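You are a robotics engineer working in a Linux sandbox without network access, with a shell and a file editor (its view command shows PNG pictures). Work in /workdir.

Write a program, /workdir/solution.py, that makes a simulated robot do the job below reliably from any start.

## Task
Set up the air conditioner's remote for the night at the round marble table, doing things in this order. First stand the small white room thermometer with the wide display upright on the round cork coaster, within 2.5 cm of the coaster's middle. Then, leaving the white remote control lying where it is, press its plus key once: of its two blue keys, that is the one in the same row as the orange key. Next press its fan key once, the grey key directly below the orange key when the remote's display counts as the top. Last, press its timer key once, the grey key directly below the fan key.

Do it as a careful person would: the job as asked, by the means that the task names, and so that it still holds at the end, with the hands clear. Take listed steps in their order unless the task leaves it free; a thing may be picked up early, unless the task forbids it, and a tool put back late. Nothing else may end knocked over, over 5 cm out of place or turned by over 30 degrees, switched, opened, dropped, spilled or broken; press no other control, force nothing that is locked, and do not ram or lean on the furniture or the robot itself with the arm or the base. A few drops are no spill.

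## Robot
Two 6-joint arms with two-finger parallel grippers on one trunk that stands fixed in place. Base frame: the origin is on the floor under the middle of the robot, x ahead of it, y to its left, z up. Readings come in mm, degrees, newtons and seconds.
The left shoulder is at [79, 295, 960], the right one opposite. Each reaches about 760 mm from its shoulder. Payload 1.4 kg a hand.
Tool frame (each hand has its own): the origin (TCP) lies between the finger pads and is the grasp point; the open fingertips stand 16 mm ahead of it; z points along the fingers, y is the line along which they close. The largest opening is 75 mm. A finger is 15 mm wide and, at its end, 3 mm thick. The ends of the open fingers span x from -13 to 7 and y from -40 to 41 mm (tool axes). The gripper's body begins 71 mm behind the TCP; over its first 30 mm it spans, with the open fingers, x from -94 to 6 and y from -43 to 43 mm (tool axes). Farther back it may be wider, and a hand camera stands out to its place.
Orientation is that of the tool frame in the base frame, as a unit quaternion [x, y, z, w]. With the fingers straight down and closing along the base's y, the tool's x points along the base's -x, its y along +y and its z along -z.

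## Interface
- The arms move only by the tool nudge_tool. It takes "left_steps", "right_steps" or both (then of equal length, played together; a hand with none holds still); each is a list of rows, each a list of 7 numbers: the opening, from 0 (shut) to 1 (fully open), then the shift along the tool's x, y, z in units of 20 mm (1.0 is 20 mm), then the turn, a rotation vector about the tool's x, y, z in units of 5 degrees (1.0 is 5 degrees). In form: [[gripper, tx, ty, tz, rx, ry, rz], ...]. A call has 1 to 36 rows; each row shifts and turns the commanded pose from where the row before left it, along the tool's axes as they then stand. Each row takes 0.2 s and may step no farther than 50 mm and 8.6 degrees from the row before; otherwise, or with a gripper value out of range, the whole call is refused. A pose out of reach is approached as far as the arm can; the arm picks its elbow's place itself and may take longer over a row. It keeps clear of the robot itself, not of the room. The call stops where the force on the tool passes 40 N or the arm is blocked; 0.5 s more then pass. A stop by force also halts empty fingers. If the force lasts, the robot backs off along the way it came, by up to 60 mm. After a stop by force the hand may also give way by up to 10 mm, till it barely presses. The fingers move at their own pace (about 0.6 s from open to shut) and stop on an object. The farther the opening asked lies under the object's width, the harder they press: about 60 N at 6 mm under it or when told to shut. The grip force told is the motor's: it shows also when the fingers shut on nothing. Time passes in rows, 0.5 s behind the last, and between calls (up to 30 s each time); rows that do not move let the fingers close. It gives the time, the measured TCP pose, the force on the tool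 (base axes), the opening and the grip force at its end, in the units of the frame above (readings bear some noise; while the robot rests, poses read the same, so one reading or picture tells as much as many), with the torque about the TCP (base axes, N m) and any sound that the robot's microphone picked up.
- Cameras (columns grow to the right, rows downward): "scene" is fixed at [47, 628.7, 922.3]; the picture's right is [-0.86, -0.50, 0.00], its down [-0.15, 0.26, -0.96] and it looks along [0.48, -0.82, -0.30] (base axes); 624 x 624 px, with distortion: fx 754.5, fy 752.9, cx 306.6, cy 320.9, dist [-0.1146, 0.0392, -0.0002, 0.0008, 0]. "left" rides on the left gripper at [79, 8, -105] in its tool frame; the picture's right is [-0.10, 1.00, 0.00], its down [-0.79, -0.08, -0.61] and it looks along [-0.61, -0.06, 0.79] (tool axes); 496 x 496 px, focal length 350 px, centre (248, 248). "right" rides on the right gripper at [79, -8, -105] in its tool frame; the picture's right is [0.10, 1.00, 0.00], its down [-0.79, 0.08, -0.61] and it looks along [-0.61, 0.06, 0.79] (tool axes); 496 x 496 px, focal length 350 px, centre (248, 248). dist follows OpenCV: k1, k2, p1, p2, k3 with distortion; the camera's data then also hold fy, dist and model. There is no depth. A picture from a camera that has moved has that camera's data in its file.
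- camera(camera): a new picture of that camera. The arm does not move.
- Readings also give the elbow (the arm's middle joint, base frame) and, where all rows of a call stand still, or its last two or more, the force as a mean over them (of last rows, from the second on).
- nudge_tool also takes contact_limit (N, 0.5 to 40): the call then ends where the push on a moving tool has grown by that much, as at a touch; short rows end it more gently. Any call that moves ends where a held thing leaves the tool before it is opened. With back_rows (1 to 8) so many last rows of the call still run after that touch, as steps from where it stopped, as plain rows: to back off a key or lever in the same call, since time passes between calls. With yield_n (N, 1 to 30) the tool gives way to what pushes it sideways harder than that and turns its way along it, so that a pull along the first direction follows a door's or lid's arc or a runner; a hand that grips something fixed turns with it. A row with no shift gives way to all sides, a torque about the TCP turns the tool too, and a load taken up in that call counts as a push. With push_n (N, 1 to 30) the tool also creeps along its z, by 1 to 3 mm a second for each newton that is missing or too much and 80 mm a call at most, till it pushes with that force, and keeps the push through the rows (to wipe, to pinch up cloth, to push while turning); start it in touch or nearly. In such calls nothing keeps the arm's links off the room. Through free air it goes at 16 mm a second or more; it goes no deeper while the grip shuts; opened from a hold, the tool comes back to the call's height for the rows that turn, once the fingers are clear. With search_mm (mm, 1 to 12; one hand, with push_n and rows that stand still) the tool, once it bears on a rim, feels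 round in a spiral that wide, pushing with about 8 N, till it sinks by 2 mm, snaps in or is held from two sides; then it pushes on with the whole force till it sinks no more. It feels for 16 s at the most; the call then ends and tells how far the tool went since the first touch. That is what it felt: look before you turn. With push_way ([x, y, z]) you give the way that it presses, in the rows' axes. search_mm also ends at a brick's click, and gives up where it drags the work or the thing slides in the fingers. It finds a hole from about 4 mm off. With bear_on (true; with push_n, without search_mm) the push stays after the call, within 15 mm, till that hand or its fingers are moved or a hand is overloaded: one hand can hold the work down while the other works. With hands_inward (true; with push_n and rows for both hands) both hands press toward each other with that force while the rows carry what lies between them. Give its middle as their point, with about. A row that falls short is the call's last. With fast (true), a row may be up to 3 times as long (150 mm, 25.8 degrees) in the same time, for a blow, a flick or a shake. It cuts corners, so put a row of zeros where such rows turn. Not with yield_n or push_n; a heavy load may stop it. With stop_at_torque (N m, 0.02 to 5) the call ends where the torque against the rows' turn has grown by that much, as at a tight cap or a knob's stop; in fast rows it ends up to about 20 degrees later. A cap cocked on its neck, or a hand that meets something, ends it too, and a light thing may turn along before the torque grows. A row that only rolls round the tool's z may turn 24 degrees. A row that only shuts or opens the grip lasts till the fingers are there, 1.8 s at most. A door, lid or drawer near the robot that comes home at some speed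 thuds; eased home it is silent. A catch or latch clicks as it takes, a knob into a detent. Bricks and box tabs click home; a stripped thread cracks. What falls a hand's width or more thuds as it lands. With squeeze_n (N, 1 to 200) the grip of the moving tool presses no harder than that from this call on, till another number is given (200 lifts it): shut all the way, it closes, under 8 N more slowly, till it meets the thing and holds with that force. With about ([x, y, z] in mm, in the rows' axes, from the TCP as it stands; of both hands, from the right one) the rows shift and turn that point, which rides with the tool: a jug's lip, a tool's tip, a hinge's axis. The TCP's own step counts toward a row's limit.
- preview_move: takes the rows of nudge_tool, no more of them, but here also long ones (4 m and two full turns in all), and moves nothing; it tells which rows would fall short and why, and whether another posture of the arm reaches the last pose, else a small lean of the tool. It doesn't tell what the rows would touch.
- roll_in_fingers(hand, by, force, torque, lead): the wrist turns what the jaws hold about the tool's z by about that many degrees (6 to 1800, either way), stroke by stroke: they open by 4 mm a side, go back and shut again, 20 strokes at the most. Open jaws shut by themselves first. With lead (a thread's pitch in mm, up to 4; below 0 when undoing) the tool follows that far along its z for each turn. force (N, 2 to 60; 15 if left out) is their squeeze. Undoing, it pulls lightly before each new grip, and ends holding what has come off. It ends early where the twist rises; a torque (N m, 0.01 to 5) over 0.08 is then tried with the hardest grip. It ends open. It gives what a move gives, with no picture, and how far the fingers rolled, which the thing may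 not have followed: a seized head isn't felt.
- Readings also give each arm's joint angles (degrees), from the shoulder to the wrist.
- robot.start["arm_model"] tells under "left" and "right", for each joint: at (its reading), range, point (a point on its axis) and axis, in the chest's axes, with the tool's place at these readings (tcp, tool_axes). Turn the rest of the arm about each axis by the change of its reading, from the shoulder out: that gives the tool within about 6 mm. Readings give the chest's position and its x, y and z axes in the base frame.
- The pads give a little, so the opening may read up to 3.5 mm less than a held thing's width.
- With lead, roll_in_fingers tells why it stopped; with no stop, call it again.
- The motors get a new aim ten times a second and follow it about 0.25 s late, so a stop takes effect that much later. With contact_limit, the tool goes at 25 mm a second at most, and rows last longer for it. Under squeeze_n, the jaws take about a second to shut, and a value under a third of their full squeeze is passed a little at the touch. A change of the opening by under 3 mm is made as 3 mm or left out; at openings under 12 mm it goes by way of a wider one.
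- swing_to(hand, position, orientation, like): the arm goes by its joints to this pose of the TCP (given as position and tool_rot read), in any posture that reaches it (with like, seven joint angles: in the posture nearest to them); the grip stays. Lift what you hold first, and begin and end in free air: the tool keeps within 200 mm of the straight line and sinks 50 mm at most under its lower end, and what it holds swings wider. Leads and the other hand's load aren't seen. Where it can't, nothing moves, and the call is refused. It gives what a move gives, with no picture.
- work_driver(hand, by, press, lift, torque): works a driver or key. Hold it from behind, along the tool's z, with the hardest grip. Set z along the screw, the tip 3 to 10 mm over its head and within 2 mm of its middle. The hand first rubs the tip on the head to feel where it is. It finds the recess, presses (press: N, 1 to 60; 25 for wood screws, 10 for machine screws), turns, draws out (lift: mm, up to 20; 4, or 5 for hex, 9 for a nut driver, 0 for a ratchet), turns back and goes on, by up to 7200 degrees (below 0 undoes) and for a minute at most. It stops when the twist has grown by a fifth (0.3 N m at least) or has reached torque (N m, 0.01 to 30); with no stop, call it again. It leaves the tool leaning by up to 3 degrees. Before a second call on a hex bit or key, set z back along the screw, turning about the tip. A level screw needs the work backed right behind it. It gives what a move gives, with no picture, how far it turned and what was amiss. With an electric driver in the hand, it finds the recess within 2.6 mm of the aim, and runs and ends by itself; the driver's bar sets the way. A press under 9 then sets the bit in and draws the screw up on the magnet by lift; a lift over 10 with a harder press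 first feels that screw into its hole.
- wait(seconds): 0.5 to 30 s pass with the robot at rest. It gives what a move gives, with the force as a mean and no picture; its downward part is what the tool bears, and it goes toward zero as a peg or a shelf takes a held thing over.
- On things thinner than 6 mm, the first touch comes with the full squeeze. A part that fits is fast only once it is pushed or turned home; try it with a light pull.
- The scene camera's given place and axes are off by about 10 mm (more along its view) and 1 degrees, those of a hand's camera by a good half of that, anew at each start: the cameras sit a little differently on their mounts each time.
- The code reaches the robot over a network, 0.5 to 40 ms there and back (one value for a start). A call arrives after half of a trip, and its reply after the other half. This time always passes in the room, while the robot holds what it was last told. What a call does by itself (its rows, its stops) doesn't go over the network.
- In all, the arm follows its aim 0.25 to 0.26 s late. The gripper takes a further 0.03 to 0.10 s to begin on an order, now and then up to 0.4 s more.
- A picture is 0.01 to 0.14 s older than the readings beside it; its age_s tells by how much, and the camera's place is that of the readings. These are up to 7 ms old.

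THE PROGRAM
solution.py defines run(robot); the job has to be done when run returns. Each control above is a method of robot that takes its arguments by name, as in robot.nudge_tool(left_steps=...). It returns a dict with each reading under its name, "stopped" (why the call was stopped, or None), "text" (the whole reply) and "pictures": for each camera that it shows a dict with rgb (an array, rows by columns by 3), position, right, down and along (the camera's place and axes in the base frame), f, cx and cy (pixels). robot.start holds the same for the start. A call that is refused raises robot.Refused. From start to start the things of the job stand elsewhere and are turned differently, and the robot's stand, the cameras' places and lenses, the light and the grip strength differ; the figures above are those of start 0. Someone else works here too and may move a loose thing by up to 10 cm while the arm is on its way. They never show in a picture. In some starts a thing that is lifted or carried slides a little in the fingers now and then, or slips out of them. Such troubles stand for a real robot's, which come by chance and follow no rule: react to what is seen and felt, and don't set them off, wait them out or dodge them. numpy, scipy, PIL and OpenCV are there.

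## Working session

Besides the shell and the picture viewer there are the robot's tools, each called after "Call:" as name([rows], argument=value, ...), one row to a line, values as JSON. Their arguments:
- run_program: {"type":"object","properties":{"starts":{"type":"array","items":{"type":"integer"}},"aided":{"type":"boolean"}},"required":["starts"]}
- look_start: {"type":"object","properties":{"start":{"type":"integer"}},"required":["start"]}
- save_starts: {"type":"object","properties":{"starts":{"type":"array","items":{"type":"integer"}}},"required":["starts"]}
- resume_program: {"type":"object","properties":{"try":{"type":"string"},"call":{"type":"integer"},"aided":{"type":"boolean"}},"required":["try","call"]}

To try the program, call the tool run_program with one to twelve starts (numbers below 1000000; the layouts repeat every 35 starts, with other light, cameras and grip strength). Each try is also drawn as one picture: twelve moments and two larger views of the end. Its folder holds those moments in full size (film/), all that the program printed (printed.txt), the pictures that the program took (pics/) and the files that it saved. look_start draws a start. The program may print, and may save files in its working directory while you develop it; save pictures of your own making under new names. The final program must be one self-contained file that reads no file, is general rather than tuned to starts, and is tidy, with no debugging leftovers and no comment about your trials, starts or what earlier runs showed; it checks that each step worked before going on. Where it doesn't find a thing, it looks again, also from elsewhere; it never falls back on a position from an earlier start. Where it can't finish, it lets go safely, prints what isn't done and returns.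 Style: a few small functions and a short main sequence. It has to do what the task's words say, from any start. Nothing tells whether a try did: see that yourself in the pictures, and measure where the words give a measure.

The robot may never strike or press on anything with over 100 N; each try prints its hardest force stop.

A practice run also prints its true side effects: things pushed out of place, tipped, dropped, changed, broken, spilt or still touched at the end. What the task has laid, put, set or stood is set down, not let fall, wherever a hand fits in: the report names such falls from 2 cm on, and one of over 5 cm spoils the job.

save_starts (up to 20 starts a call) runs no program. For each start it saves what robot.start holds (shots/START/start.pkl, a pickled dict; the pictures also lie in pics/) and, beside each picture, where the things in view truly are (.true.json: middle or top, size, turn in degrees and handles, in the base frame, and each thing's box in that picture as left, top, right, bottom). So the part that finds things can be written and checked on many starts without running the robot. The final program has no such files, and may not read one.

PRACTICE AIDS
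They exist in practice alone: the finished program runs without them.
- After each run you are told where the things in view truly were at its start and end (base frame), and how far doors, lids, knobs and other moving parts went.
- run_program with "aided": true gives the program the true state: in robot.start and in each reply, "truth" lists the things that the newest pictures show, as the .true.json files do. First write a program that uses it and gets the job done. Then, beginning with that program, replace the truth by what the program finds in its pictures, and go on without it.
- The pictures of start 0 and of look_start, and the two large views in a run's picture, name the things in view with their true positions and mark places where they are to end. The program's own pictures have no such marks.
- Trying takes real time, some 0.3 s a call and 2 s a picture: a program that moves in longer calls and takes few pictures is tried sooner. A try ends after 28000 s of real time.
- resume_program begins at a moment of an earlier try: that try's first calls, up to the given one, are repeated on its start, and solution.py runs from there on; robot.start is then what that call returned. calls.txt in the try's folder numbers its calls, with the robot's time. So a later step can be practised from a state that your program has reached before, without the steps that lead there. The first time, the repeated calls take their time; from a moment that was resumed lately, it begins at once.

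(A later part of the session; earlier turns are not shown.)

```bash
cd /workdir && sed -n 1,380p solution.py
```

```text
"""Stand the thermometer on the coaster (left hand), then press plus, fan and timer on the remote (right hand).

Things are found by fitting their outlines to the hand cameras' pictures, and each approach is corrected by a
new picture at every stop. Lengths are in mm, angles in degrees.
"""
from collections import namedtuple
from contextlib import suppress
from itertools import cycle, islice, product

import cv2
import numpy as np
from scipy.ndimage import map_coordinates
from scipy.spatial.transform import Rotation

UP = np.array([0.0, 0.0, 1.0])
TABLE_Z = 550.0

# ---------------------------------------------------------------- shapes

Pose = namedtuple("Pose", "at axes")
# match: share of the visible outline that lies on an edge; seen: share of the outline that is visible.
Fit = namedtuple("Fit", "pose match seen")
# parts: convex bodies, each with the maps that show its edge; probes: points, with the material expected there.
Model = namedtuple("Model", "name parts probes yaws")
ORIGIN = Pose(np.zeros(3), np.eye(3))


def turn(axis, degrees):
    return Rotation.from_rotvec(np.multiply(axis, degrees), degrees=True).as_matrix()


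def placed(pose, points):
    """Points given in a pose's own axes, as seen from outside it."""
    return np.asarray(points, float) @ pose.axes.T + pose.at


def joined(frame, pose):
    """A pose given in a frame, as seen from outside it."""
    return Pose(placed(frame, pose.at), frame.axes @ pose.axes)


def within(frame, pose):
    """A pose as seen from a frame."""
    return Pose((pose.at - frame.at) @ frame.axes, frame.axes.T @ pose.axes)


def upright(pose):
    return Pose(pose.at, turn(UP, heading(pose.axes[:, 0])))


def heading(vector):
    return np.degrees(np.arctan2(vector[1], vector[0]))


def flat(direction):
    """The level unit vector with this heading."""
    return turn(UP, direction)[:, 0]


def apart(a, b):
    """The distance between two points, seen from above."""
    return np.linalg.norm((a - b)[:2])


def slab(xs, ys, zs, radius):
    """Corner points of an upright prism whose outline is a rounded rectangle."""
    count = 4 * max(3, int(1.5 * radius ** 0.5))
    angles = (np.arange(count) + 0.5) * 2 * np.pi / count
    x = np.where(np.cos(angles) > 0, xs[1] - radius, xs[0] + radius) + radius * np.cos(angles)
    y = np.where(np.sin(angles) > 0, ys[1] - radius, ys[0] + radius) + radius * np.sin(angles)
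    return np.vstack([np.c_[x, y, np.full(count, z)] for z in zs])


def block(xs, ys, zs, radius):
    """Surface points of a box with rounded edges."""
    ways = np.array([way for way in product(range(3), repeat=3) if 2 in way]) + 0.01
    ways /= np.linalg.norm(ways, axis=1)[:, None]
    corners = zip(product(xs, ys, zs), product((-1, 1), repeat=3))
    return np.vstack([corner + radius * (ways - 1) * signs for corner, signs in corners])


def disc(radius, zs):
    angles = np.linspace(0, 2 * np.pi, 120, endpoint=False)
    return np.vstack([np.c_[radius * np.cos(angles), radius * np.sin(angles), np.full(120, z)] for z in zs])


def key_shape(name, length, width, radius):
    x, y, z = KEYS[name]
    return slab((x - length / 2, x + length / 2), (y - width / 2, y + width / 2), (22, z), radius)


# The keys' tops in the remote's own axes, with x toward its display.
KEYS = {"power": (20, 17.6, 23.4), "plus": (20, -17.6, 23.4), "minus": (0.3, -17.6, 23.4),
        "fan": (0.3, 17.6, 23.4), "timer": (-19.4, 17.6, 23.4)}

MARBLE_RADIUS = 271.6
TABLE = Model(
    "table",
    [("marble edge", disc(MARBLE_RADIUS, [0]))],
    [("marble", disc(245, [0])[::3]), ("wood", disc(290, [0])[::3])],
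    [0])
COASTER = Model(
    "coaster",
    [("cork", disc(50, [0, 6]))],
    [("cork", np.vstack([disc(40, [6])[::15], disc(18, [6])[::30]])), ("no cork", disc(62, [0])[::15])],
    [0])
THERMOMETER = Model(
    "thermometer",
    [("white/bright/dark", block((-16, 1.4), (-44.5, 44.5), (5, 84), 5.3)),
     ("white/bright/dark", block((0, 4.4), (-39.4, 39.4), (10, 79.2), 0.3)),
     ("slate", block((-24.4, 25), (-34.4, 34.4), (0, 7), 1.8))],
    [("case", [(-6, y, z) for y in (-38, -20, 0, 20, 38) for z in (20, 50, 78)]),
     ("no marble", [(x, y, 3) for x in (-21, 21) for y in (-30, 0, 30)]),
     ("no case", [(-6, y, z) for y in (-58, 58) for z in (20, 70)])],
    range(0, 180, 15))
REMOTE = Model(
    "remote",
    [("dark", key_shape("power", 12.3, 13.7, 5.6)), ("dark", key_shape("plus", 12.2, 13.2, 2.6)),
     ("dark", key_shape("minus", 12.2, 13.2, 2.6)), ("bright", slab((34.1, 65.8), (-17.65, 17.65), [22.2], 0.3)),
     ("dark", slab((30, 70), (-22.35, 22.35), [22.1], 5.3))],
    [("green", [(x, y, 22) for x in (38, 50, 62) for y in (-13, 13)]),
     ("slate", [(x, y, 23) for x in (-4, 4, 16, 24) for y in (-22, -13)]),
     ("plastic", [(x, y, 22) for x in (-40, -70) for y in (-20, 20)])],
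    range(0, 360, 10))
REMOTE_BODY = [("plastic", block((-81, 81), (-27.5, 27.5), (0, 23), 2))]

FINGER_WAIST = list(product((6, -27), (0, 6.5), [-3]))
FINGERTIP = np.array([*product((6, -4), (0, 2), [16]), *FINGER_WAIST])
FINGER_ROOT = np.array([*FINGER_WAIST, *product((6, -80), (0, 33), [-60])])


def fingers(opening, shapes):
    return [("always dark", (shape + (0, opening / 2, 0)) * (1, side, 1)) for shape in shapes for side in (1, -1)]


# ---------------------------------------------------------------- vision

def ramp(values, zero, one):
    return np.clip((values - zero) / (one - zero), 0, 1)


def colour_maps(rgb):
    """How well each pixel suits each material, judged against the marble's own colour."""
    light = cv2.GaussianBlur(rgb.astype(np.float32), (0, 0), 1) + 4
    grey, yellow, red = light[..., 1], np.log(light[..., 1] / light[..., 2]), np.log(light[..., 0] / light[..., 1])
    stone = (grey > 80) & (yellow > 0.1) & (red < 0.2)
    stone[len(stone) // 2:] = False
    if not stone.any():
        stone[:] = True
    grey, yellow, red = grey / np.median(grey[stone]), yellow - np.median(yellow[stone]), red - np.median(red[stone])
    lit, pale = ramp(grey, 0.3, 0.55), ramp(yellow, -0.02, -0.12)
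    cork = ramp(cv2.GaussianBlur(red, (0, 0), 1), 0.05, 0.22) * ramp(red, 0.45, 0.35)
    wood = ramp(red, 0.15, 0.3) * ramp(grey, 0.45, 0.3)
    green = ramp(red, -0.04, -0.09) * ramp(yellow, -0.18, -0.12) * lit
    marble = (1 - pale) * lit * (1 - cork) * (1 - green)
    case = np.maximum(pale * lit, green)
    border = np.minimum(cv2.dilate(wood, np.ones((13, 13))), cv2.dilate(marble, np.ones((13, 13)))) > 0.5
    return {"bright": 2 * grey, "dark": -2 * grey, "marble": marble, "no marble": 1 - marble, "wood": wood,
            "marble edge": np.where(border, 2 * grey, np.nan), "cork": cork, "no cork": 1 - cork,
            "white": pale * lit, "case": case, "no case": 1 - case, "green": green,
            "slate": ramp(grey, 0.8, 0.2) * ramp(red, 0.2, 0.05), "plastic": ramp(yellow, 0, -0.2) * lit}


def camera_pose(picture):
    axes = np.array([picture["right"], picture["down"], picture["along"]]).T
    return Pose(np.array(picture["position"], float), Rotation.from_matrix(axes).as_matrix())


class View:
    """A hand camera's picture, the camera's pose, and which pixels are hidden."""

    def __init__(self, picture):
        self.maps = colour_maps(picture["rgb"])
        self.focal, self.centre = picture["f"], np.array([picture["cx"], picture["cy"]]) - 0.5
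        self.camera = camera_pose(picture)
        self.hidden = np.zeros(picture["rgb"].shape[:2], np.uint8)

    def project(self, points):
        local = (points - self.camera.at) @ self.camera.axes
        return self.focal * local[..., :2] / np.maximum(local[..., 2:], 5) + self.centre

    def read(self, image, pixels, outside=0.0):
        return map_coordinates(image, [pixels[..., 1], pixels[..., 0]], order=1, cval=outside, output=np.float32)

    def cover(self, mask, points, margin):
        hull = cv2.convexHull(np.round(self.project(points)).astype(np.int32))
        cv2.fillConvexPoly(mask, hull, 1)
        cv2.polylines(mask, [hull], True, 1, 2 * margin + 1)

    def hide(self, parts, pose):
        for _, points in parts:
            self.cover(self.hidden, placed(pose, points), 4)


def outline(view, points, hidden):
    """Visible points on a convex body's silhouette, with their outward normals in the picture."""
    pixels = view.project(points)
    start = cv2.convexHull(pixels.astype(np.float32), returnPoints=False)[:, 0]
    end = np.roll(start, -1)
    sides = pixels[end] - pixels[start]
    lengths = np.linalg.norm(sides, axis=1) + 1e-9
    way = np.r_[0, np.cumsum(np.minimum(lengths, 400))]
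    marks = np.interp(np.arange(0, way[-1] - 0.1, 2.5), way, np.arange(len(way)))
    side, share = marks.astype(int), marks[:, None] % 1
    samples = (1 - share) * points[start[side]] + share * points[end[side]]
    normals = (sides / lengths[:, None])[side, ::-1] * (1, -1)
    visible = view.read(hidden, view.project(samples), outside=1) == 0
    return samples[visible], normals[visible], len(marks)


def edges(view, parts, pose, reach):
    """Silhouette points, their normals, and how far along each the picture's edge lies (nan: no edge)."""
    hidden, found, total = view.hidden.copy(), [], 0
    offsets = np.arange(-reach - 1, reach + 1.1, 0.5)
    for cues, shape in parts:
        points, normals, count = outline(view, placed(pose, shape), hidden)
        view.cover(hidden, placed(pose, shape), 1)
        pixels = view.project(points)[:, None] + offsets[:, None] * normals[:, None]
        profiles = np.array([view.read(view.maps[cue], pixels, np.nan) for cue in cues.split("/")])
        profiles[:, view.read(view.hidden, pixels) > 0] = np.nan
        step = np.nan_to_num(profiles[..., :-4] - profiles[..., 4:]).max(axis=0)
        middle = offsets[2:-2]
        best = np.argmax(step * np.exp(-0.5 * (middle / reach) ** 2), axis=1)
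        peak = step[np.arange(len(step)), best]
        weight = np.clip(step - 0.6 * peak[:, None], 0, None) * (abs(middle - middle[best, None]) <= 2)
        gap = weight @ middle / (weight.sum(axis=1) + 1e-9)
        found.append((points, normals, np.where(peak > 0.2, gap, np.nan)))
        total += count
    return (*(np.concatenate(column) for column in zip(*found)), total)


def fit(view, parts, pose, prior, slack, reach=16):
    """Pull a model onto the picture's edges; slack (mm, then degrees) is how far it may stray from prior."""
    stiffness = 1 / np.r_[slack[:3], np.radians(slack[3:])] ** 2
    for reach in np.r_[np.geomspace(reach, 3, 7), 3, 3, 3].round():
        points, normals, gaps, _ = edges(view, parts, pose, reach)
        points, normals, gaps = (a[np.isfinite(gaps)] for a in (points, normals, gaps))
        pull = np.stack([((view.project(points + 0.1 * axis) - view.project(points)) * normals).sum(1) * 10
                         for axis in np.eye(3)], axis=1)
        slopes = np.c_[pull, np.cross(points - pose.at, pull)]
        stray = np.r_[pose.at - prior.at, Rotation.from_matrix(pose.axes @ prior.axes.T).as_rotvec()]
        change = np.zeros(6)
        for _ in range(4):
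            weights = 1 / (1 + ((gaps - slopes @ change) / (reach / 3)) ** 2) / (reach / 2) ** 2
            change = np.linalg.solve((slopes.T * weights) @ slopes + np.diag(stiffness),
                                     (slopes.T * weights) @ gaps - stiffness * stray)
        pose = Pose(pose.at + change[:3], Rotation.from_rotvec(change[3:]).as_matrix() @ pose.axes)
    _, _, gaps, total = edges(view, parts, pose, 3)
    return Fit(pose, np.sum(abs(gaps) < 1.6) / max(len(gaps), 30), len(gaps) / max(total, 1))


def guesses(view, model, middle, radius, spacing, count):
    """The most promising upright poses on a level grid round a place, going by colour alone."""
    steps = np.arange(-radius, radius + 1, spacing)
    grid = np.stack(np.meshgrid(steps, steps, [0]), -1).reshape(-1, 3)
    grid = grid[np.linalg.norm(grid, axis=1) <= radius] + middle
    scores = np.zeros((len(model.yaws), len(grid)))
    for material, probes in model.probes:
        votes = (2 * view.maps[material] - 1) * (view.hidden == 0)
        for row, yaw in zip(scores, model.yaws):
            row += view.read(votes, view.project(grid[:, None] + probes @ turn(UP, yaw).T)).mean(axis=1)
    poses = []
    for _ in range(count):
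        row, column = np.unravel_index(scores.argmax(), scores.shape)
        poses.append(Pose(grid[column], turn(UP, model.yaws[row])))
        alike = abs((np.array(model.yaws) - model.yaws[row] + 180) % 360 - 180) <= 30
        scores[np.ix_(alike, np.linalg.norm(grid - grid[column], axis=1) < 6 * spacing)] = -9
    return poses


def colouring(view, model, pose):
    """How far the picture has the model's colours at this pose, from 0 to 1."""
    scores = []
    for material, probes in model.probes:
        pixels = view.project(placed(pose, probes))
        pixels = pixels[view.read(view.hidden, pixels, outside=1) == 0]
        scores.append(view.read(view.maps[material], pixels).mean() if len(pixels) else 0.7)
    return np.mean(scores)


def locate(view, model, middle, radius, least_score, expected=None):
    """Where the thing stands in this view, within a radius of some place; None if it isn't seen there."""
    poses = guesses(view, model, middle, radius, np.clip(radius / 10, 2.5, 5), 3 if expected else 6)
    if model is THERMOMETER:
        poses += [Pose(p.at - 12 * p.axes[:, 0], turn(UP, 180) @ p.axes) for p in poses]
    wide = np.clip(16 * view.focal / np.linalg.norm(middle - view.camera.at), 16, 32)
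    seeds = [(pose, wide) for pose in poses] + ([(upright(expected), reach) for reach in (6, wide)] if expected else [])
    best, best_rank = None, 0
    for guess, reach in seeds:
        pose, match, seen = fit(view, model.parts, guess, guess, (30, 30, 5, 2, 2, 20), reach)
        score = match * colouring(view, model, pose) * min(1, 2 * seen)
        rank = score * seen ** 0.3 * pose.axes[2, 2] ** 25
        if score > least_score and apart(pose.at, middle) < radius and rank > best_rank:
            best, best_rank = pose, rank
    return best


# ---------------------------------------------------------------- motion

SWIVEL, SHOULDER, ELBOW, WRIST = np.eye(7)[[0, 1, 3, 4]]
TIP = (6, 0, 16)
REST = np.zeros(6)
# Places to look from: distance from the shoulder, outward swing from the table's middle, and the hand's lean.
LOOKOUTS = [(370, 5, 0), (330, 5, -15), (450, 5, 5), (370, 25, -5), (370, -18, -5), (440, 25, 10), (440, -18, 10)]


class Trouble(Exception):
    """A step did not go as planned."""


class OutOfReach(Trouble):
    """The arm went only as far as it could."""


class Hand:
    """One arm. Its pose is the motors' reading, corrected by what its camera last saw."""

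    def __init__(self, robot, side):
        self.robot, self.side, self.grip, self.clicks = robot, side, 1.0, 0
        self.note(robot.start)
        self.arm = robot.start["arm_model"][side]
        self.shoulder = np.r_[self.arm["point"][0][:2], TABLE_Z]
        self.mount = within(self.reading, camera_pose(robot.start["pictures"][side]))
        self.finger_fit, self.always_dark = Fit(ORIGIN, 0, 0), 0
        self.error, self.table, self.load, self.known = ORIGIN, None, None, {}
        self.lookouts = cycle(LOOKOUTS)
        self.look()

    def note(self, reply):
        self.reading = Pose(np.array(reply[self.side + "_position"]),
                            Rotation.from_quat(reply[self.side + "_tool_rot"]).as_matrix())
        self.opening, self.joints = reply[self.side + "_width"], np.array(reply[self.side + "_joint angles"])

    @property
    def pose(self):
        return Pose(self.reading.at + self.error.at, self.error.axes @ self.reading.axes)

    def steps(self, rows):
        return {self.side + "_steps": [[self.grip, *map(float, row)] for row in rows]}

    def can_play(self, rows):
        return "fall short" not in self.robot.preview_move(**self.steps(rows))["text"]

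    def play(self, rows):
        for first in range(0, len(rows), 36):
            reply = self.robot.nudge_tool(**self.steps(rows[first:first + 36]))
            self.note(reply)
            self.clicks += str(reply.get("heard")).count("click")
            if reply["stopped"]:
                raise Trouble(f"the {self.side} arm stopped: {reply['stopped']}")
            if "out of reach" in reply["text"]:
                raise OutOfReach(f"the {self.side} arm can't get there")

    def rows_for(self, shift, axes=None, step=30):
        """Rows that shift the tool in a straight line while turning it to these axes."""
        spin = np.zeros(3) if axes is None else Rotation.from_matrix(self.pose.axes.T @ axes).as_rotvec(degrees=True)
        count = int(np.ceil(max(1, np.linalg.norm(shift) / step, np.linalg.norm(spin) / min(8, step / 3))))
        return [np.r_[shift @ self.reading.axes @ turn(spin, i / count) / 20, spin / 5] / count for i in range(count)]

    def bent(self, changes):
        """The tool's pose in the chest's axes if the joints were turned by these angles."""
        pose = Pose(np.array(self.arm["tcp"]), np.array(self.arm["tool_axes"]).T)
        angles = self.joints + changes - self.arm["at"]
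        for point, axis, angle in reversed(list(zip(self.arm["point"], self.arm["axis"], angles))):
            pose = joined(Pose(point - turn(axis, angle) @ point, turn(axis, angle)), pose)
        return pose

    def joint_rows(self, changes, count):
        """Rows that turn the joints evenly by these angles."""
        poses = [self.bent(changes * share) for share in np.linspace(0, 1, count + 1)]
        steps = map(within, poses, poses[1:])
        return [np.r_[at / 20, Rotation.from_matrix(axes).as_rotvec(degrees=True) / 5] for at, axes in steps]

    def tip_way(self, joint):
        """How the fingertip moves for each degree of a joint's turn."""
        return placed(self.bent(joint / 2), TIP) - placed(self.bent(-joint / 2), TIP)

    def tip_rows(self, shift, step):
        """Rows that shift the fingertip with the elbow held still, as its stick and slip would shake the tip."""
        joints = np.array([SWIVEL, SHOULDER, WRIST])
```

```bash
cd /workdir && sed -n 380,735p solution.py
```

```text
        joints = np.array([SWIVEL, SHOULDER, WRIST])
        changes = shift @ np.linalg.inv([self.tip_way(joint) for joint in joints]) @ joints
        return self.joint_rows(changes, int(np.linalg.norm(shift) / step) + 1)

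    def move(self, at, axes=None, step=30, tolerance=None):
        """Go straight to a pose; with a tolerance, make up for what the joints' friction leaves undone."""
        for _ in range(6):
            self.play(self.rows_for(at - self.pose.at, axes, step) + [REST])
            if tolerance is None or np.linalg.norm(at - self.pose.at) < tolerance:
                return
            axes = None

    def set_grip(self, grip):
        self.grip = grip
        self.play([REST] * 3)

    @property
    def calibrated(self):
        return self.finger_fit.match > 0.48

    def calibrate(self, view):
        """Find how the camera sits on its mount: the open fingers are what stays dark from picture to picture."""
        view.maps["always dark"] = self.always_dark = np.minimum(self.always_dark, view.maps["dark"])
        view.camera, tips = self.mount, fingers(self.opening, [FINGERTIP])
        for x, y in product(range(-16, 17, 8), repeat=2):
            result = fit(view, tips, Pose(np.array([x, y, 0]), np.eye(3)), ORIGIN, (6, 6, 6, 0.3, 0.3, 0.3), 14)
            if result.match > self.finger_fit.match:
                self.finger_fit = result

    def look(self):
        """A new view, with the gripper masked out."""
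        view = View(self.robot.camera(camera=self.side)["pictures"][self.side])
        self.reading = joined(view.camera, within(self.mount, ORIGIN))
        if self.opening > 74 and not self.calibrated:
            self.calibrate(view)
        view.camera = within(self.finger_fit.pose, self.mount)
        view.hide(fingers(self.opening, [FINGERTIP, FINGER_ROOT]), ORIGIN)
        view.hidden[int(view.project(np.array([6, 0, -55]))[1]):] = 1
        view.camera = joined(self.pose, view.camera)
        return view

    def level(self, view, seen):
        """Correct the hand's pose and its view, given that a thing seen at this pose stands flat on the table."""
        camera, thing = within(self.pose, view.camera), within(self.pose, seen)
        tilt = Rotation.align_vectors([UP], [seen.axes[:, 2]])[0].as_matrix()
        self.error = Pose(self.error.at, tilt @ self.error.axes)
        self.error = Pose(self.error.at + UP * (TABLE_Z - placed(self.pose, thing.at)[2]), self.error.axes)
        view.camera = joined(self.pose, camera)
        return joined(self.pose, thing)

    def find_table(self, view):
        """Find the marble's rim, which gives the table's middle and a level for the hand."""
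        if self.table is None:
            guess, slack = guesses(view, TABLE, np.r_[self.pose.at[:2], TABLE_Z], 400, 10, 1)[0], (40, 40, 8, 4, 4, 0.1)
        else:
            guess, slack = Pose(self.table, np.eye(3)), (15, 15, 8, 2.5, 2.5, 0.1)
        table, match, seen = fit(view, TABLE.parts, guess, guess, slack, 32)
        if match > 0.5 and seen > 0.1:
            self.table = self.level(view, table).at


def aim(direction, lean):
    """Tool axes with the fingers down, leaning by so many degrees toward a compass direction."""
    return turn(UP, direction) @ turn((0, 1, 0), 180 - lean)


def lift(hand):
    """Raise the hand clear of everything on the table, slanting forward if the robot's body is in the way."""
    for slant in (0, 0.5, 1.5):
        gap = TABLE_Z + 150 - hand.pose.at[2]
        if gap > 15:
            with suppress(Trouble):
                hand.move(hand.pose.at + gap * np.array([slant, 0, 1]), step=20)


def perch(hand, radius, direction, lean):
    """Go to a place high over the table, so far from the shoulder, or as near to it as the arm gets."""
    lift(hand)
    with suppress(Trouble):
        hand.move(hand.shoulder + radius * flat(direction) + 290 * UP, aim(direction, lean))


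def park(hand):
    perch(hand, 330, 0, 0)


def spot(hand, view, model):
    """Find a thing anywhere on the table; a poorer match will do at the place where it was last known to be."""
    pose, last = locate(view, model, hand.table, MARBLE_RADIUS, 0.6), hand.known.get(model.name)
    if last and not pose:
        place = np.r_[last.at[:2], TABLE_Z]
        return locate(view, model, place, 30, 0.4, Pose(place, last.axes))
    return pose


def survey(hand, models):
    """Look over the table from one place after another until all these things are found, the remote first."""
    outward = np.sign(hand.shoulder[1])
    found = {model.name: None for model in models}
    for radius, swing, lean in islice(hand.lookouts, 2 * len(LOOKOUTS)):
        middle = -30 * outward if hand.table is None else heading(hand.table - hand.shoulder)
        perch(hand, radius, middle + swing * outward, lean)
        view = hand.look()
        hand.find_table(view)
        for model in models:
            if hand.table is not None and (model is REMOTE or found["remote"]):
                found[model.name] = spot(hand, view, model) or found[model.name]
            if found[model.name]:
                view.hide(REMOTE_BODY if model is REMOTE else model.parts, found[model.name])
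        if all(found.values()) and hand.calibrated:
            break
    if not all(found.values()):
        raise Trouble("can't find the " + " or the ".join(name for name in found if not found[name]))
    hand.known.update(found)
    return list(found.values())


def track(view, model, expected, leeway):
    """Find a thing again near where it was last seen."""
    pose = locate(view, model, expected.at, leeway, 0.3 if model is THERMOMETER else 0.35, expected)
    if pose is None:
        raise Trouble(f"the {model.name} is no longer where it was")
    return pose


# ---------------------------------------------------------------- the thermometer

GRIP_POINT = (-5.8, 0, 64)


def grip_pose(hand, thermometer, lean, skew, distance):
    """The tool's pose at some distance from taking the thermometer by its faces, coming along its edge.

    A hand that leans out for reach gains some more by taking the thermometer short of its middle.
    """
    edge, outward = thermometer.axes[:, 1], thermometer.at - hand.shoulder
    direction = heading(edge * np.sign(edge @ outward))
    point = placed(thermometer, GRIP_POINT) - np.interp(lean, (45, 50), (0, 24)) * flat(direction)
    direction += np.clip(heading(outward) - direction, -skew, skew)
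    return Pose(point - distance * aim(direction, lean + 8)[:, 2], aim(direction, lean))


def choose_grip(hand, thermometer, coaster):
    """A lean that will reach out to the coaster, if the arm can take the thermometer so; askew as a last resort."""
    wanted = np.interp(apart(coaster.at, hand.shoulder), (550, 640), (30, 50))
    for lean, skew in ((wanted, 0), (30, 0), (20, 0), (45, 12), (10, 0), (45, 24)):
        far, near = (grip_pose(hand, thermometer, lean, skew, distance) for distance in (128, -10))
        if hand.can_play(hand.rows_for(far.at - hand.pose.at, far.axes) + [np.r_[within(far, near).at / 20, 0, 0, 0]]):
            return lean, skew
    raise Trouble("the thermometer is out of reach")


def grasp(hand, thermometer, lean, skew):
    """Close in on the thermometer, looking at every stop, and take it."""
    stops = (128, 30, None, 40), (77, 15, None, 20), (32, 15, 3, 20), (4, 15, 2.5, 10)
    for distance, step, tolerance, leeway in stops:
        hand.move(*grip_pose(hand, thermometer, lean, skew, distance), step, tolerance)
        view = hand.look()
        thermometer = hand.level(view, track(view, THERMOMETER, thermometer, leeway))
    hand.set_grip(0.5)
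    hand.set_grip(0)
    if not 14 < hand.opening < 26:
        raise Trouble("the fingers missed the thermometer")
    face = hand.pose.axes[:, 1] * np.sign(hand.pose.axes[:, 1] @ thermometer.axes[:, 0])
    hand.load = within(hand.pose, Pose(thermometer.at, turn(UP, heading(face))))


def watch_load(hand):
    """Look how the thermometer now sits in the fingers; gives the view, with the thermometer masked out."""
    view = hand.look()
    expected = joined(hand.pose, hand.load)
    fits = [fit(view, THERMOMETER.parts, expected, expected, (8, 8, 8, 5, 5, 5), reach) for reach in (6, 32)]
    pose, match, _ = max(fits, key=lambda result: result.match)
    if hand.opening < 12 or match < 0.45:
        raise Trouble("the thermometer slipped")
    hand.load = within(hand.pose, pose)
    grip = within(pose, hand.pose)
    if grip.at[2] > 80 or grip.axes[2, 2] > -0.5:
        raise Trouble("the thermometer has slid or swung too far in the fingers")
    view.hide(THERMOMETER.parts, pose)
    return view


def carry_to(hand, foot, direction=None, tolerance=None):
    """Bring the held thermometer's foot to a place, upright, with the hand pointing in that direction."""
    swing = 0 if direction is None else direction - heading(hand.pose.axes[:, 2])
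    goal = Pose(foot, turn(UP, swing) @ upright(joined(hand.pose, hand.load)).axes)
    hand.move(*joined(goal, within(hand.load, ORIGIN)), step=14, tolerance=tolerance)
    return watch_load(hand)


def foot_of(hand):
    return placed(hand.pose, hand.load.at)


def clear_of(remote, point):
    """The nearest place at which the carried thermometer keeps clear of the remote."""
    along = np.clip((point - remote.at) @ remote.axes[:, 0], -55, 55)
    away = (point - placed(remote, (along, 0, 0))) * (1, 1, 0)
    return point + away * max(0, 100 / np.linalg.norm(away) - 1)


def carry(hand, coaster, remote):
    """Carry the thermometer low over the table till the coaster lies just ahead; gives the view from there."""
    start = foot_of(hand) + 22 * UP
    carry_to(hand, start, tolerance=4)
    first, last = heading(hand.pose.axes[:, 2]), heading(coaster.at - hand.shoulder)
    end = np.r_[coaster.at[:2], TABLE_Z + 25] - 50 * flat(last)
    for share in (0.35, 0.7, 1):
        view = carry_to(hand, clear_of(remote, start + share * (end - start)), first + share * (last - first))
    return view


def centre(hand, view, coaster):
    """Bring the held thermometer just over the coaster's middle, coming lower as it gets nearer."""
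    for _ in range(8):
        coaster = hand.level(view, upright(track(view, COASTER, coaster, 130)))
        foot, direction = foot_of(hand), heading(coaster.at - hand.shoulder)
        goal = coaster.at - 3 * flat(direction)
        gap = apart(goal, foot)
        if gap < 6 and foot[2] < TABLE_Z + 16:
            return coaster
        goal += (foot - goal) * (1, 1, 0) * (0.3 if gap > 50 else 0) + UP * np.interp(gap, (10, 50), (12, 25))
        view = carry_to(hand, goal, direction, None if gap > 50 else 2.5)
    raise Trouble("the thermometer did not settle over the coaster")


def set_down(hand):
    """Go down in small steps till the hand lags behind them, as the thermometer bears on something."""
    hand.play([REST] * 3)
    top = hand.reading.at[2]
    for step in range(20):
        lag = 3 * step - (top - hand.reading.at[2])
        if hand.opening < 12 or lag > (6 if foot_of(hand)[2] < TABLE_Z + 16 else 15):
            return
        with suppress(OutOfReach):
            hand.move(hand.pose.at - 3 * UP)


def let_go(hand):
    """Put down whatever the hand holds, open it, and draw it back."""
    if hand.load:
        with suppress(Trouble):
            set_down(hand)
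        hand.known["thermometer"], hand.load = joined(hand.pose, hand.load), None
    with suppress(Trouble):
        if hand.grip < 1:
            hand.set_grip(0.45)
            hand.set_grip(1)
        if hand.pose.at[2] < TABLE_Z + 110:
            hand.move(hand.pose.at - 55 * flat(heading(hand.pose.axes[:, 2])) + 65 * UP, step=15)


def stands_on(view, thermometer, coaster):
    thermometer = track(view, THERMOMETER, thermometer, 30)
    view.hide(THERMOMETER.parts, thermometer)
    return apart(thermometer.at, track(view, COASTER, coaster, 30).at) < 16


def stand_thermometer(hand):
    """Carry the thermometer over until it is seen standing free on the coaster."""
    for _ in range(7):
        remote, thermometer, coaster = survey(hand, [REMOTE, THERMOMETER, COASTER])
        if apart(thermometer.at, coaster.at) < 12:
            return
        try:
            grasp(hand, thermometer, *choose_grip(hand, thermometer, coaster))
            coaster = centre(hand, carry(hand, coaster, remote), coaster)
            let_go(hand)
            if stands_on(hand.look(), hand.known["thermometer"], coaster):
                return
        except Trouble as trouble:
            print(f"Starting over: {trouble}.")
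            let_go(hand)
    raise Trouble("the thermometer did not stay on the coaster")


# ---------------------------------------------------------------- the keys

# Shares of the joints on the way down and up. A joint that gave way on the key would make the tip hop and press twice.
PUSH = SHOULDER + 0.15 * ELBOW + 0.2 * WRIST
RELEASE = SHOULDER + 0.15 * ELBOW - 0.2 * WRIST


def stroke_rows(hand, joints, drop, step):
    """Rows that lower the fingertip by so much, or raise it, by turning the joints in these shares."""
    return hand.joint_rows(joints * drop / -hand.tip_way(joints)[2], int(abs(drop) / step) + 1)


def sight(hand, remote, key):
    """The fingertip's height over a key, and the level shift that brings the key into the path of a push."""
    way, offset = hand.tip_way(PUSH), placed(hand.pose, TIP) - placed(remote, KEYS[key])
    return offset[2], offset[2] * way / way[2] - offset


def hover(hand, remote, key):
    """Bring the fingertip down toward a key, correcting by what the camera sees at each stop."""
    target = placed(remote, KEYS[key])
    direction = heading(target - hand.shoulder)
    axes = aim(direction, np.interp(apart(target, hand.shoulder), (430, 570), (32, 46)))
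    hand.move(target + 55 * UP + 55 * flat(direction) - axes @ TIP, axes)
    hand.play(hand.joint_rows(3 * ELBOW, 3))
    for goal in (28, 18, 10, 10, 10, 10, 10):
        remote = track(hand.look(), REMOTE, remote, 40 if goal > 20 else 15)
        height, shift = sight(hand, remote, key)
        if height < 4:
            break
        if height < 15 and np.linalg.norm(shift) < 2.5:
            return remote, height
        hand.play(hand.tip_rows(shift, 6) + stroke_rows(hand, PUSH, max(0, height - goal), 5))
    raise Trouble(f"the fingertip did not settle over the {key} key")


def press(hand, remote, key):
    """Press a key till it has clicked once; gives the remote's latest pose."""
    clicks, depth = hand.clicks, 13
    for _ in range(8):
        try:
            remote, height = hover(hand, remote or survey(hand, [REMOTE])[0], key)
            if hand.clicks == clicks:
                down, up = stroke_rows(hand, PUSH, height + depth, 2.5), stroke_rows(hand, RELEASE, -28 - depth, 12)
                hand.play(down)
                hand.play(up)
                depth += 1
        except Trouble as trouble:
            print(f"Starting over: {trouble}.")
            remote = None
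        if hand.clicks > clicks + 1:
            print(f"Not done as asked: the {key} key clicked {hand.clicks - clicks} times.")
        if hand.clicks > clicks:
            return remote
    raise Trouble(f"the {key} key did not click")


def run(robot):
    left, right = Hand(robot, "left"), Hand(robot, "right")
    to_do = ["thermometer", "plus", "fan", "timer"]
    try:
        park(right)
        stand_thermometer(left)
        to_do.remove("thermometer")
        park(left)
        remote, = survey(right, [REMOTE])
        right.set_grip(0)
        while to_do:
            remote = press(right, remote, to_do[0])
            to_do.pop(0)
    except (Trouble, robot.Refused) as trouble:
        print(f"Not done: {', '.join(to_do)}, because {trouble}.")
        let_go(left)
        park(left)
    park(right)
```

Call:
run_program(starts=[268,269,270,271,272,273,274,275,276,277,278,279])

```text
start 268: the program ran to its end; ended at 103 s after 87 calls; force stops 0; side effects: none; picture: runs/044_start268/film.png
truly, at the start (base frame, mm): room thermometer middle [492.0, -13.0, 592.0], turned -90.0 degrees; coaster top [598.0, 103.0, 556.0], turned -61.0 degrees; white remote plus key middle [418.0, -129.0, 573.0], slid to -0.0 (shut 0.0, open 1.0); white remote fan key middle [396.0, -95.0, 573.0], slid to -0.0 (shut 0.0, open 1.0); white remote timer key middle [377.0, -96.0, 573.0], slid to -0.0 (shut 0.0, open 1.0); white remote minus key middle [398.0, -130.0, 573.0], slid to -0.0 (shut 0.0, open 1.0); white remote light key middle [379.0, -131.0, 573.0], slid to -0.0 (shut 0.0, open 1.0); white remote swing key middle [397.0, -113.0, 573.0], slid to -0.0 (shut 0.0, open 1.0); white remote turbo key middle [378.0, -114.0, 573.0], slid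 to -0.0 (shut 0.0, open 1.0); white remote mode key middle [417.0, -111.0, 573.0], slid to -0.0 (shut 0.0, open 1.0); white remote power key middle [416.0, -94.0, 573.0], slid to -0.0 (shut 0.0, open 1.0); white remote control middle [397.0, -113.0, 561.0], turned -86.0 degrees; coaster middle [598.0, 103.0, 553.0], turned -61.0 degrees; remote stand middle [624.0, -162.0, 600.0], turned -90.0 degrees; round marble table middle [444.0, -82.0, 275.0], turned -90.0 degrees
truly, at the end (base frame, mm): room thermometer middle [603.0, 105.0, 598.0], turned -22.0 degrees; coaster top [598.0, 103.0, 556.0], turned -61.0 degrees; white remote plus key middle [418.0, -129.0, 573.0], slid to -0.0 (shut 0.0, open 1.0); white remote fan key middle [396.0, -95.0, 573.0], slid to -0.0 (shut 0.0, open 1.0); white remote timer key middle [377.0, -96.0, 573.0], slid to -0.0 (shut 0.0, open 1.0); white remote light key middle [379.0, -132.0, 573.0], slid to -0.0 (shut 0.0, open 1.0); white remote minus key middle [398.0, -130.0, 573.0], slid to -0.0 (shut 0.0, open 1.0); white remote turbo key middle [378.0, -114.0, 573.0], slid to -0.0 (shut 0.0, open 1.0); white remote swing key middle [397.0, -113.0, 573.0], slid to -0.0 (shut 0.0, open 1.0); white remote mode key middle [417.0, -111.0, 573.0], slid to -0.0 (shut 0.0, open 1.0); white remote control middle [397.0, -113.0, 561.0], turned -86.0 degrees; white remote power key middle [416.0, -94.0, 573.0], slid to -0.0 (shut 0.0, open 1.0); remote stand middle [624.0, -162.0, 600.0], turned -90.0 degrees; coaster middle [598.0, 103.0, 553.0], turned -61.0 degrees; round marble table middle [444.0, -82.0, 275.0], turned -90.0 degrees
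truly, parts that move: white remote plus key slides from 0 (shut) to 1 (open) mm: -0 at the start, -0 to 1.2 on the way, -0 at the end; white remote fan key slides from 0 (shut) to 1 (open) mm: -0 at the start, -0 to 1.2 on the way, -0 at the end; white remote timer key slides from 0 (shut) to 1 (open) mm: -0 at the start, -0 to 1.2 on the way, -0 at the end; white remote minus key slides from 0 (shut) to 1 (open) mm: -0 at the start, -0 to -0 on the way, -0 at the end; white remote light key slides from 0 (shut) to 1 (open) mm: -0 at the start, -0 to -0 on the way, -0 at the end; white remote swing key slides from 0 (shut) to 1 (open) mm: -0 at the start, -0 to -0 on the way, -0 at the end; white remote turbo key slides from 0 (shut) to 1 (open) mm: -0 at the start, -0 to -0 on the way, -0 at the end; white remote mode key slides from 0 (shut) to 1 (open) mm: -0 at the start, -0 to -0 on the way, -0 at the end

start 269: the program ran to its end; ended at 95 s after 82 calls; force stops 0; side effects: none; picture: runs/044_start269/film.png
truly, at the start (base frame, mm): room thermometer middle [448.0, 153.0, 592.0], turned -90.0 degrees; coaster top [628.0, 160.0, 556.0], turned 129.0 degrees; white remote plus key middle [518.0, -29.0, 573.0], slid to -0.0 (shut 0.0, open 1.0); white remote fan key middle [496.0, 5.0, 573.0], slid to -0.0 (shut 0.0, open 1.0); white remote timer key middle [477.0, 4.0, 573.0], slid to -0.0 (shut 0.0, open 1.0); white remote light key middle [479.0, -31.0, 573.0], slid to -0.0 (shut 0.0, open 1.0); white remote turbo key middle [478.0, -14.0, 573.0], slid to -0.0 (shut 0.0, open 1.0); white remote minus key middle [498.0, -30.0, 573.0], slid to -0.0 (shut 0.0, open 1.0); white remote swing key middle [497.0, -13.0, 573.0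], slid to -0.0 (shut 0.0, open 1.0); white remote mode key middle [517.0, -11.0, 573.0], slid to -0.0 (shut 0.0, open 1.0); white remote control middle [497.0, -13.0, 561.0], turned -86.0 degrees; white remote power key middle [516.0, 6.0, 573.0], slid to -0.0 (shut 0.0, open 1.0); round marble table middle [545.0, 18.0, 275.0], turned -90.0 degrees; remote stand middle [725.0, -62.0, 600.0], turned -90.0 degrees; coaster middle [628.0, 160.0, 553.0], turned 129.0 degrees
truly, at the end (base frame, mm): room thermometer middle [630.0, 163.0, 598.0], turned -10.0 degrees; coaster top [628.0, 160.0, 556.0], turned 129.0 degrees; white remote plus key middle [518.0, -29.0, 573.0], slid to -0.0 (shut 0.0, open 1.0); white remote fan key middle [496.0, 5.0, 573.0], slid to -0.0 (shut 0.0, open 1.0); white remote timer key middle [477.0, 4.0, 573.0], slid to -0.0 (shut 0.0, open 1.0); white remote light key middle [479.0, -31.0, 573.0], slid to -0.0 (shut 0.0, open 1.0); white remote minus key middle [498.0, -30.0, 573.0], slid to -0.0 (shut 0.0, open 1.0); coaster middle [628.0, 160.0, 553.0], turned 129.0 degrees; white remote turbo key middle [478.0, -14.0, 573.0], slid to -0.0 (shut 0.0, open 1.0); white remote swing key middle [497.0, -13.0, 573.0], slid to -0.0 (shut 0.0, open 1.0); white remote mode key middle [517.0, -11.0, 573.0], slid to -0.0 (shut 0.0, open 1.0); white remote control middle [497.0, -13.0, 561.0], turned -86.0 degrees; white remote power key middle [516.0, 6.0, 573.0], slid to -0.0 (shut 0.0, open 1.0)
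truly, parts that move: white remote plus key slides from 0 (shut) to 1 (open) mm: -0 at the start, -0 to 1.2 on the way, -0 at the end; white remote fan key slides from 0 (shut) to 1 (open) mm: -0 at the start, -0 to 1.2 on the way, -0 at the end; white remote timer key slides from 0 (shut) to 1 (open) mm: -0 at the start, -0 to 1.2 on the way, -0 at the end; white remote light key slides from 0 (shut) to 1 (open) mm: -0 at the start, -0 to -0 on the way, -0 at the end; white remote turbo key slides from 0 (shut) to 1 (open) mm: -0 at the start, -0 to -0 on the way, -0 at the end; white remote minus key slides from 0 (shut) to 1 (open) mm: -0 at the start, -0 to -0 on the way, -0 at the end; white remote swing key slides from 0 (shut) to 1 (open) mm: -0 at the start, -0 to -0 on the way, -0 at the end; white remote mode key slides from 0 (shut) to 1 (open) mm: -0 at the start, -0 to -0 on the way, -0 at the end

start 270: the program ran to its end; ended at 95 s after 81 calls; force stops 0; side effects: none; picture: runs/044_start270/film.png
truly, at the start (base frame, mm): room thermometer middle [268.0, 30.0, 592.0], turned -90.0 degrees; coaster top [506.0, 149.0, 556.0], turned 1.0 degrees; white remote plus key middle [418.0, -79.0, 573.0], slid to -0.0 (shut 0.0, open 1.0); white remote fan key middle [396.0, -45.0, 573.0], slid to -0.0 (shut 0.0, open 1.0); white remote timer key middle [377.0, -46.0, 573.0], slid to -0.0 (shut 0.0, open 1.0); white remote minus key middle [398.0, -80.0, 573.0], slid to -0.0 (shut 0.0, open 1.0); white remote light key middle [379.0, -81.0, 573.0], slid to -0.0 (shut 0.0, open 1.0); white remote mode key middle [417.0, -61.0, 573.0], slid to -0.0 (shut 0.0, open 1.0); white remote swing key middle [397.0, -63.0, 573.0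], slid to -0.0 (shut 0.0, open 1.0); white remote turbo key middle [378.0, -64.0, 573.0], slid to -0.0 (shut 0.0, open 1.0); white remote control middle [397.0, -63.0, 561.0], turned -86.0 degrees; white remote power key middle [416.0, -44.0, 573.0], slid to -0.0 (shut 0.0, open 1.0); coaster middle [506.0, 149.0, 553.0], turned 1.0 degrees; remote stand middle [625.0, -112.0, 600.0], turned -90.0 degrees; round marble table middle [445.0, -32.0, 275.0], turned -90.0 degrees
truly, at the end (base frame, mm): room thermometer middle [513.0, 147.0, 598.0], turned -19.0 degrees; coaster top [506.0, 149.0, 556.0], turned 1.0 degrees; white remote plus key middle [418.0, -79.0, 573.0], slid to -0.0 (shut 0.0, open 1.0); white remote fan key middle [396.0, -45.0, 573.0], slid to -0.0 (shut 0.0, open 1.0); white remote timer key middle [377.0, -46.0, 573.0], slid to -0.0 (shut 0.0, open 1.0); coaster middle [506.0, 149.0, 553.0], turned 1.0 degrees; white remote light key middle [379.0, -82.0, 573.0], slid to -0.0 (shut 0.0, open 1.0); white remote minus key middle [398.0, -80.0, 573.0], slid to -0.0 (shut 0.0, open 1.0); white remote turbo key middle [378.0, -64.0, 573.0], slid to -0.0 (shut 0.0, open 1.0); white remote swing key middle [397.0, -63.0, 573.0], slid to -0.0 (shut 0.0, open 1.0); white remote mode key middle [417.0, -61.0, 573.0], slid to -0.0 (shut 0.0, open 1.0); white remote control middle [397.0, -63.0, 561.0], turned -86.0 degrees; white remote power key middle [415.0, -44.0, 573.0], slid to -0.0 (shut 0.0, open 1.0); remote stand middle [625.0, -112.0, 600.0], turned -90.0 degrees; round marble table middle [445.0, -31.0, 275.0], turned -90.0 degrees
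truly, parts that move: white remote plus key slides from 0 (shut) to 1 (open) mm: -0 at the start, -0 to 1.2 on the way, -0 at the end; white remote fan key slides from 0 (shut) to 1 (open) mm: -0 at the start, -0 to 1.2 on the way, -0 at the end; white remote timer key slides from 0 (shut) to 1 (open) mm: -0 at the start, -0 to 1.2 on the way, -0 at the end; white remote minus key slides from 0 (shut) to 1 (open) mm: -0 at the start, -0 to -0 on the way, -0 at the end; white remote light key slides from 0 (shut) to 1 (open) mm: -0 at the start, -0 to -0 on the way, -0 at the end; white remote mode key slides from 0 (shut) to 1 (open) mm: -0 at the start, -0 to -0 on the way, -0 at the end; white remote swing key slides from 0 (shut) to 1 (open) mm: -0 at the start, -0 to -0 on the way, -0 at the end; white remote turbo key slides from 0 (shut) to 1 (open) mm: -0 at the start, -0 to -0 on the way, -0 at the end

start 271: the program ran to its end; ended at 97 s after 82 calls; force stops 0; side effects: none; picture: runs/044_start271/film.png
truly, at the start (base frame, mm): room thermometer middle [370.0, 54.0, 592.0], turned -90.0 degrees; coaster top [614.0, 23.0, 556.0], turned -153.0 degrees; white remote plus key middle [468.0, -129.0, 573.0], slid to -0.0 (shut 0.0, open 1.0); white remote fan key middle [446.0, -95.0, 573.0], slid to -0.0 (shut 0.0, open 1.0); white remote timer key middle [427.0, -96.0, 573.0], slid to -0.0 (shut 0.0, open 1.0); white remote light key middle [429.0, -132.0, 573.0], slid to -0.0 (shut 0.0, open 1.0); white remote minus key middle [448.0, -130.0, 573.0], slid to -0.0 (shut 0.0, open 1.0); white remote turbo key middle [428.0, -114.0, 573.0], slid to -0.0 (shut 0.0, open 1.0); white remote swing key middle [447.0, -113.0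, 573.0], slid to -0.0 (shut 0.0, open 1.0); white remote mode key middle [467.0, -111.0, 573.0], slid to -0.0 (shut 0.0, open 1.0); white remote power key middle [466.0, -94.0, 573.0], slid to -0.0 (shut 0.0, open 1.0); white remote control middle [447.0, -113.0, 561.0], turned -86.0 degrees; coaster middle [614.0, 23.0, 553.0], turned -153.0 degrees; round marble table middle [494.0, -82.0, 275.0], turned -90.0 degrees; remote stand middle [674.0, -162.0, 600.0], turned -90.0 degrees
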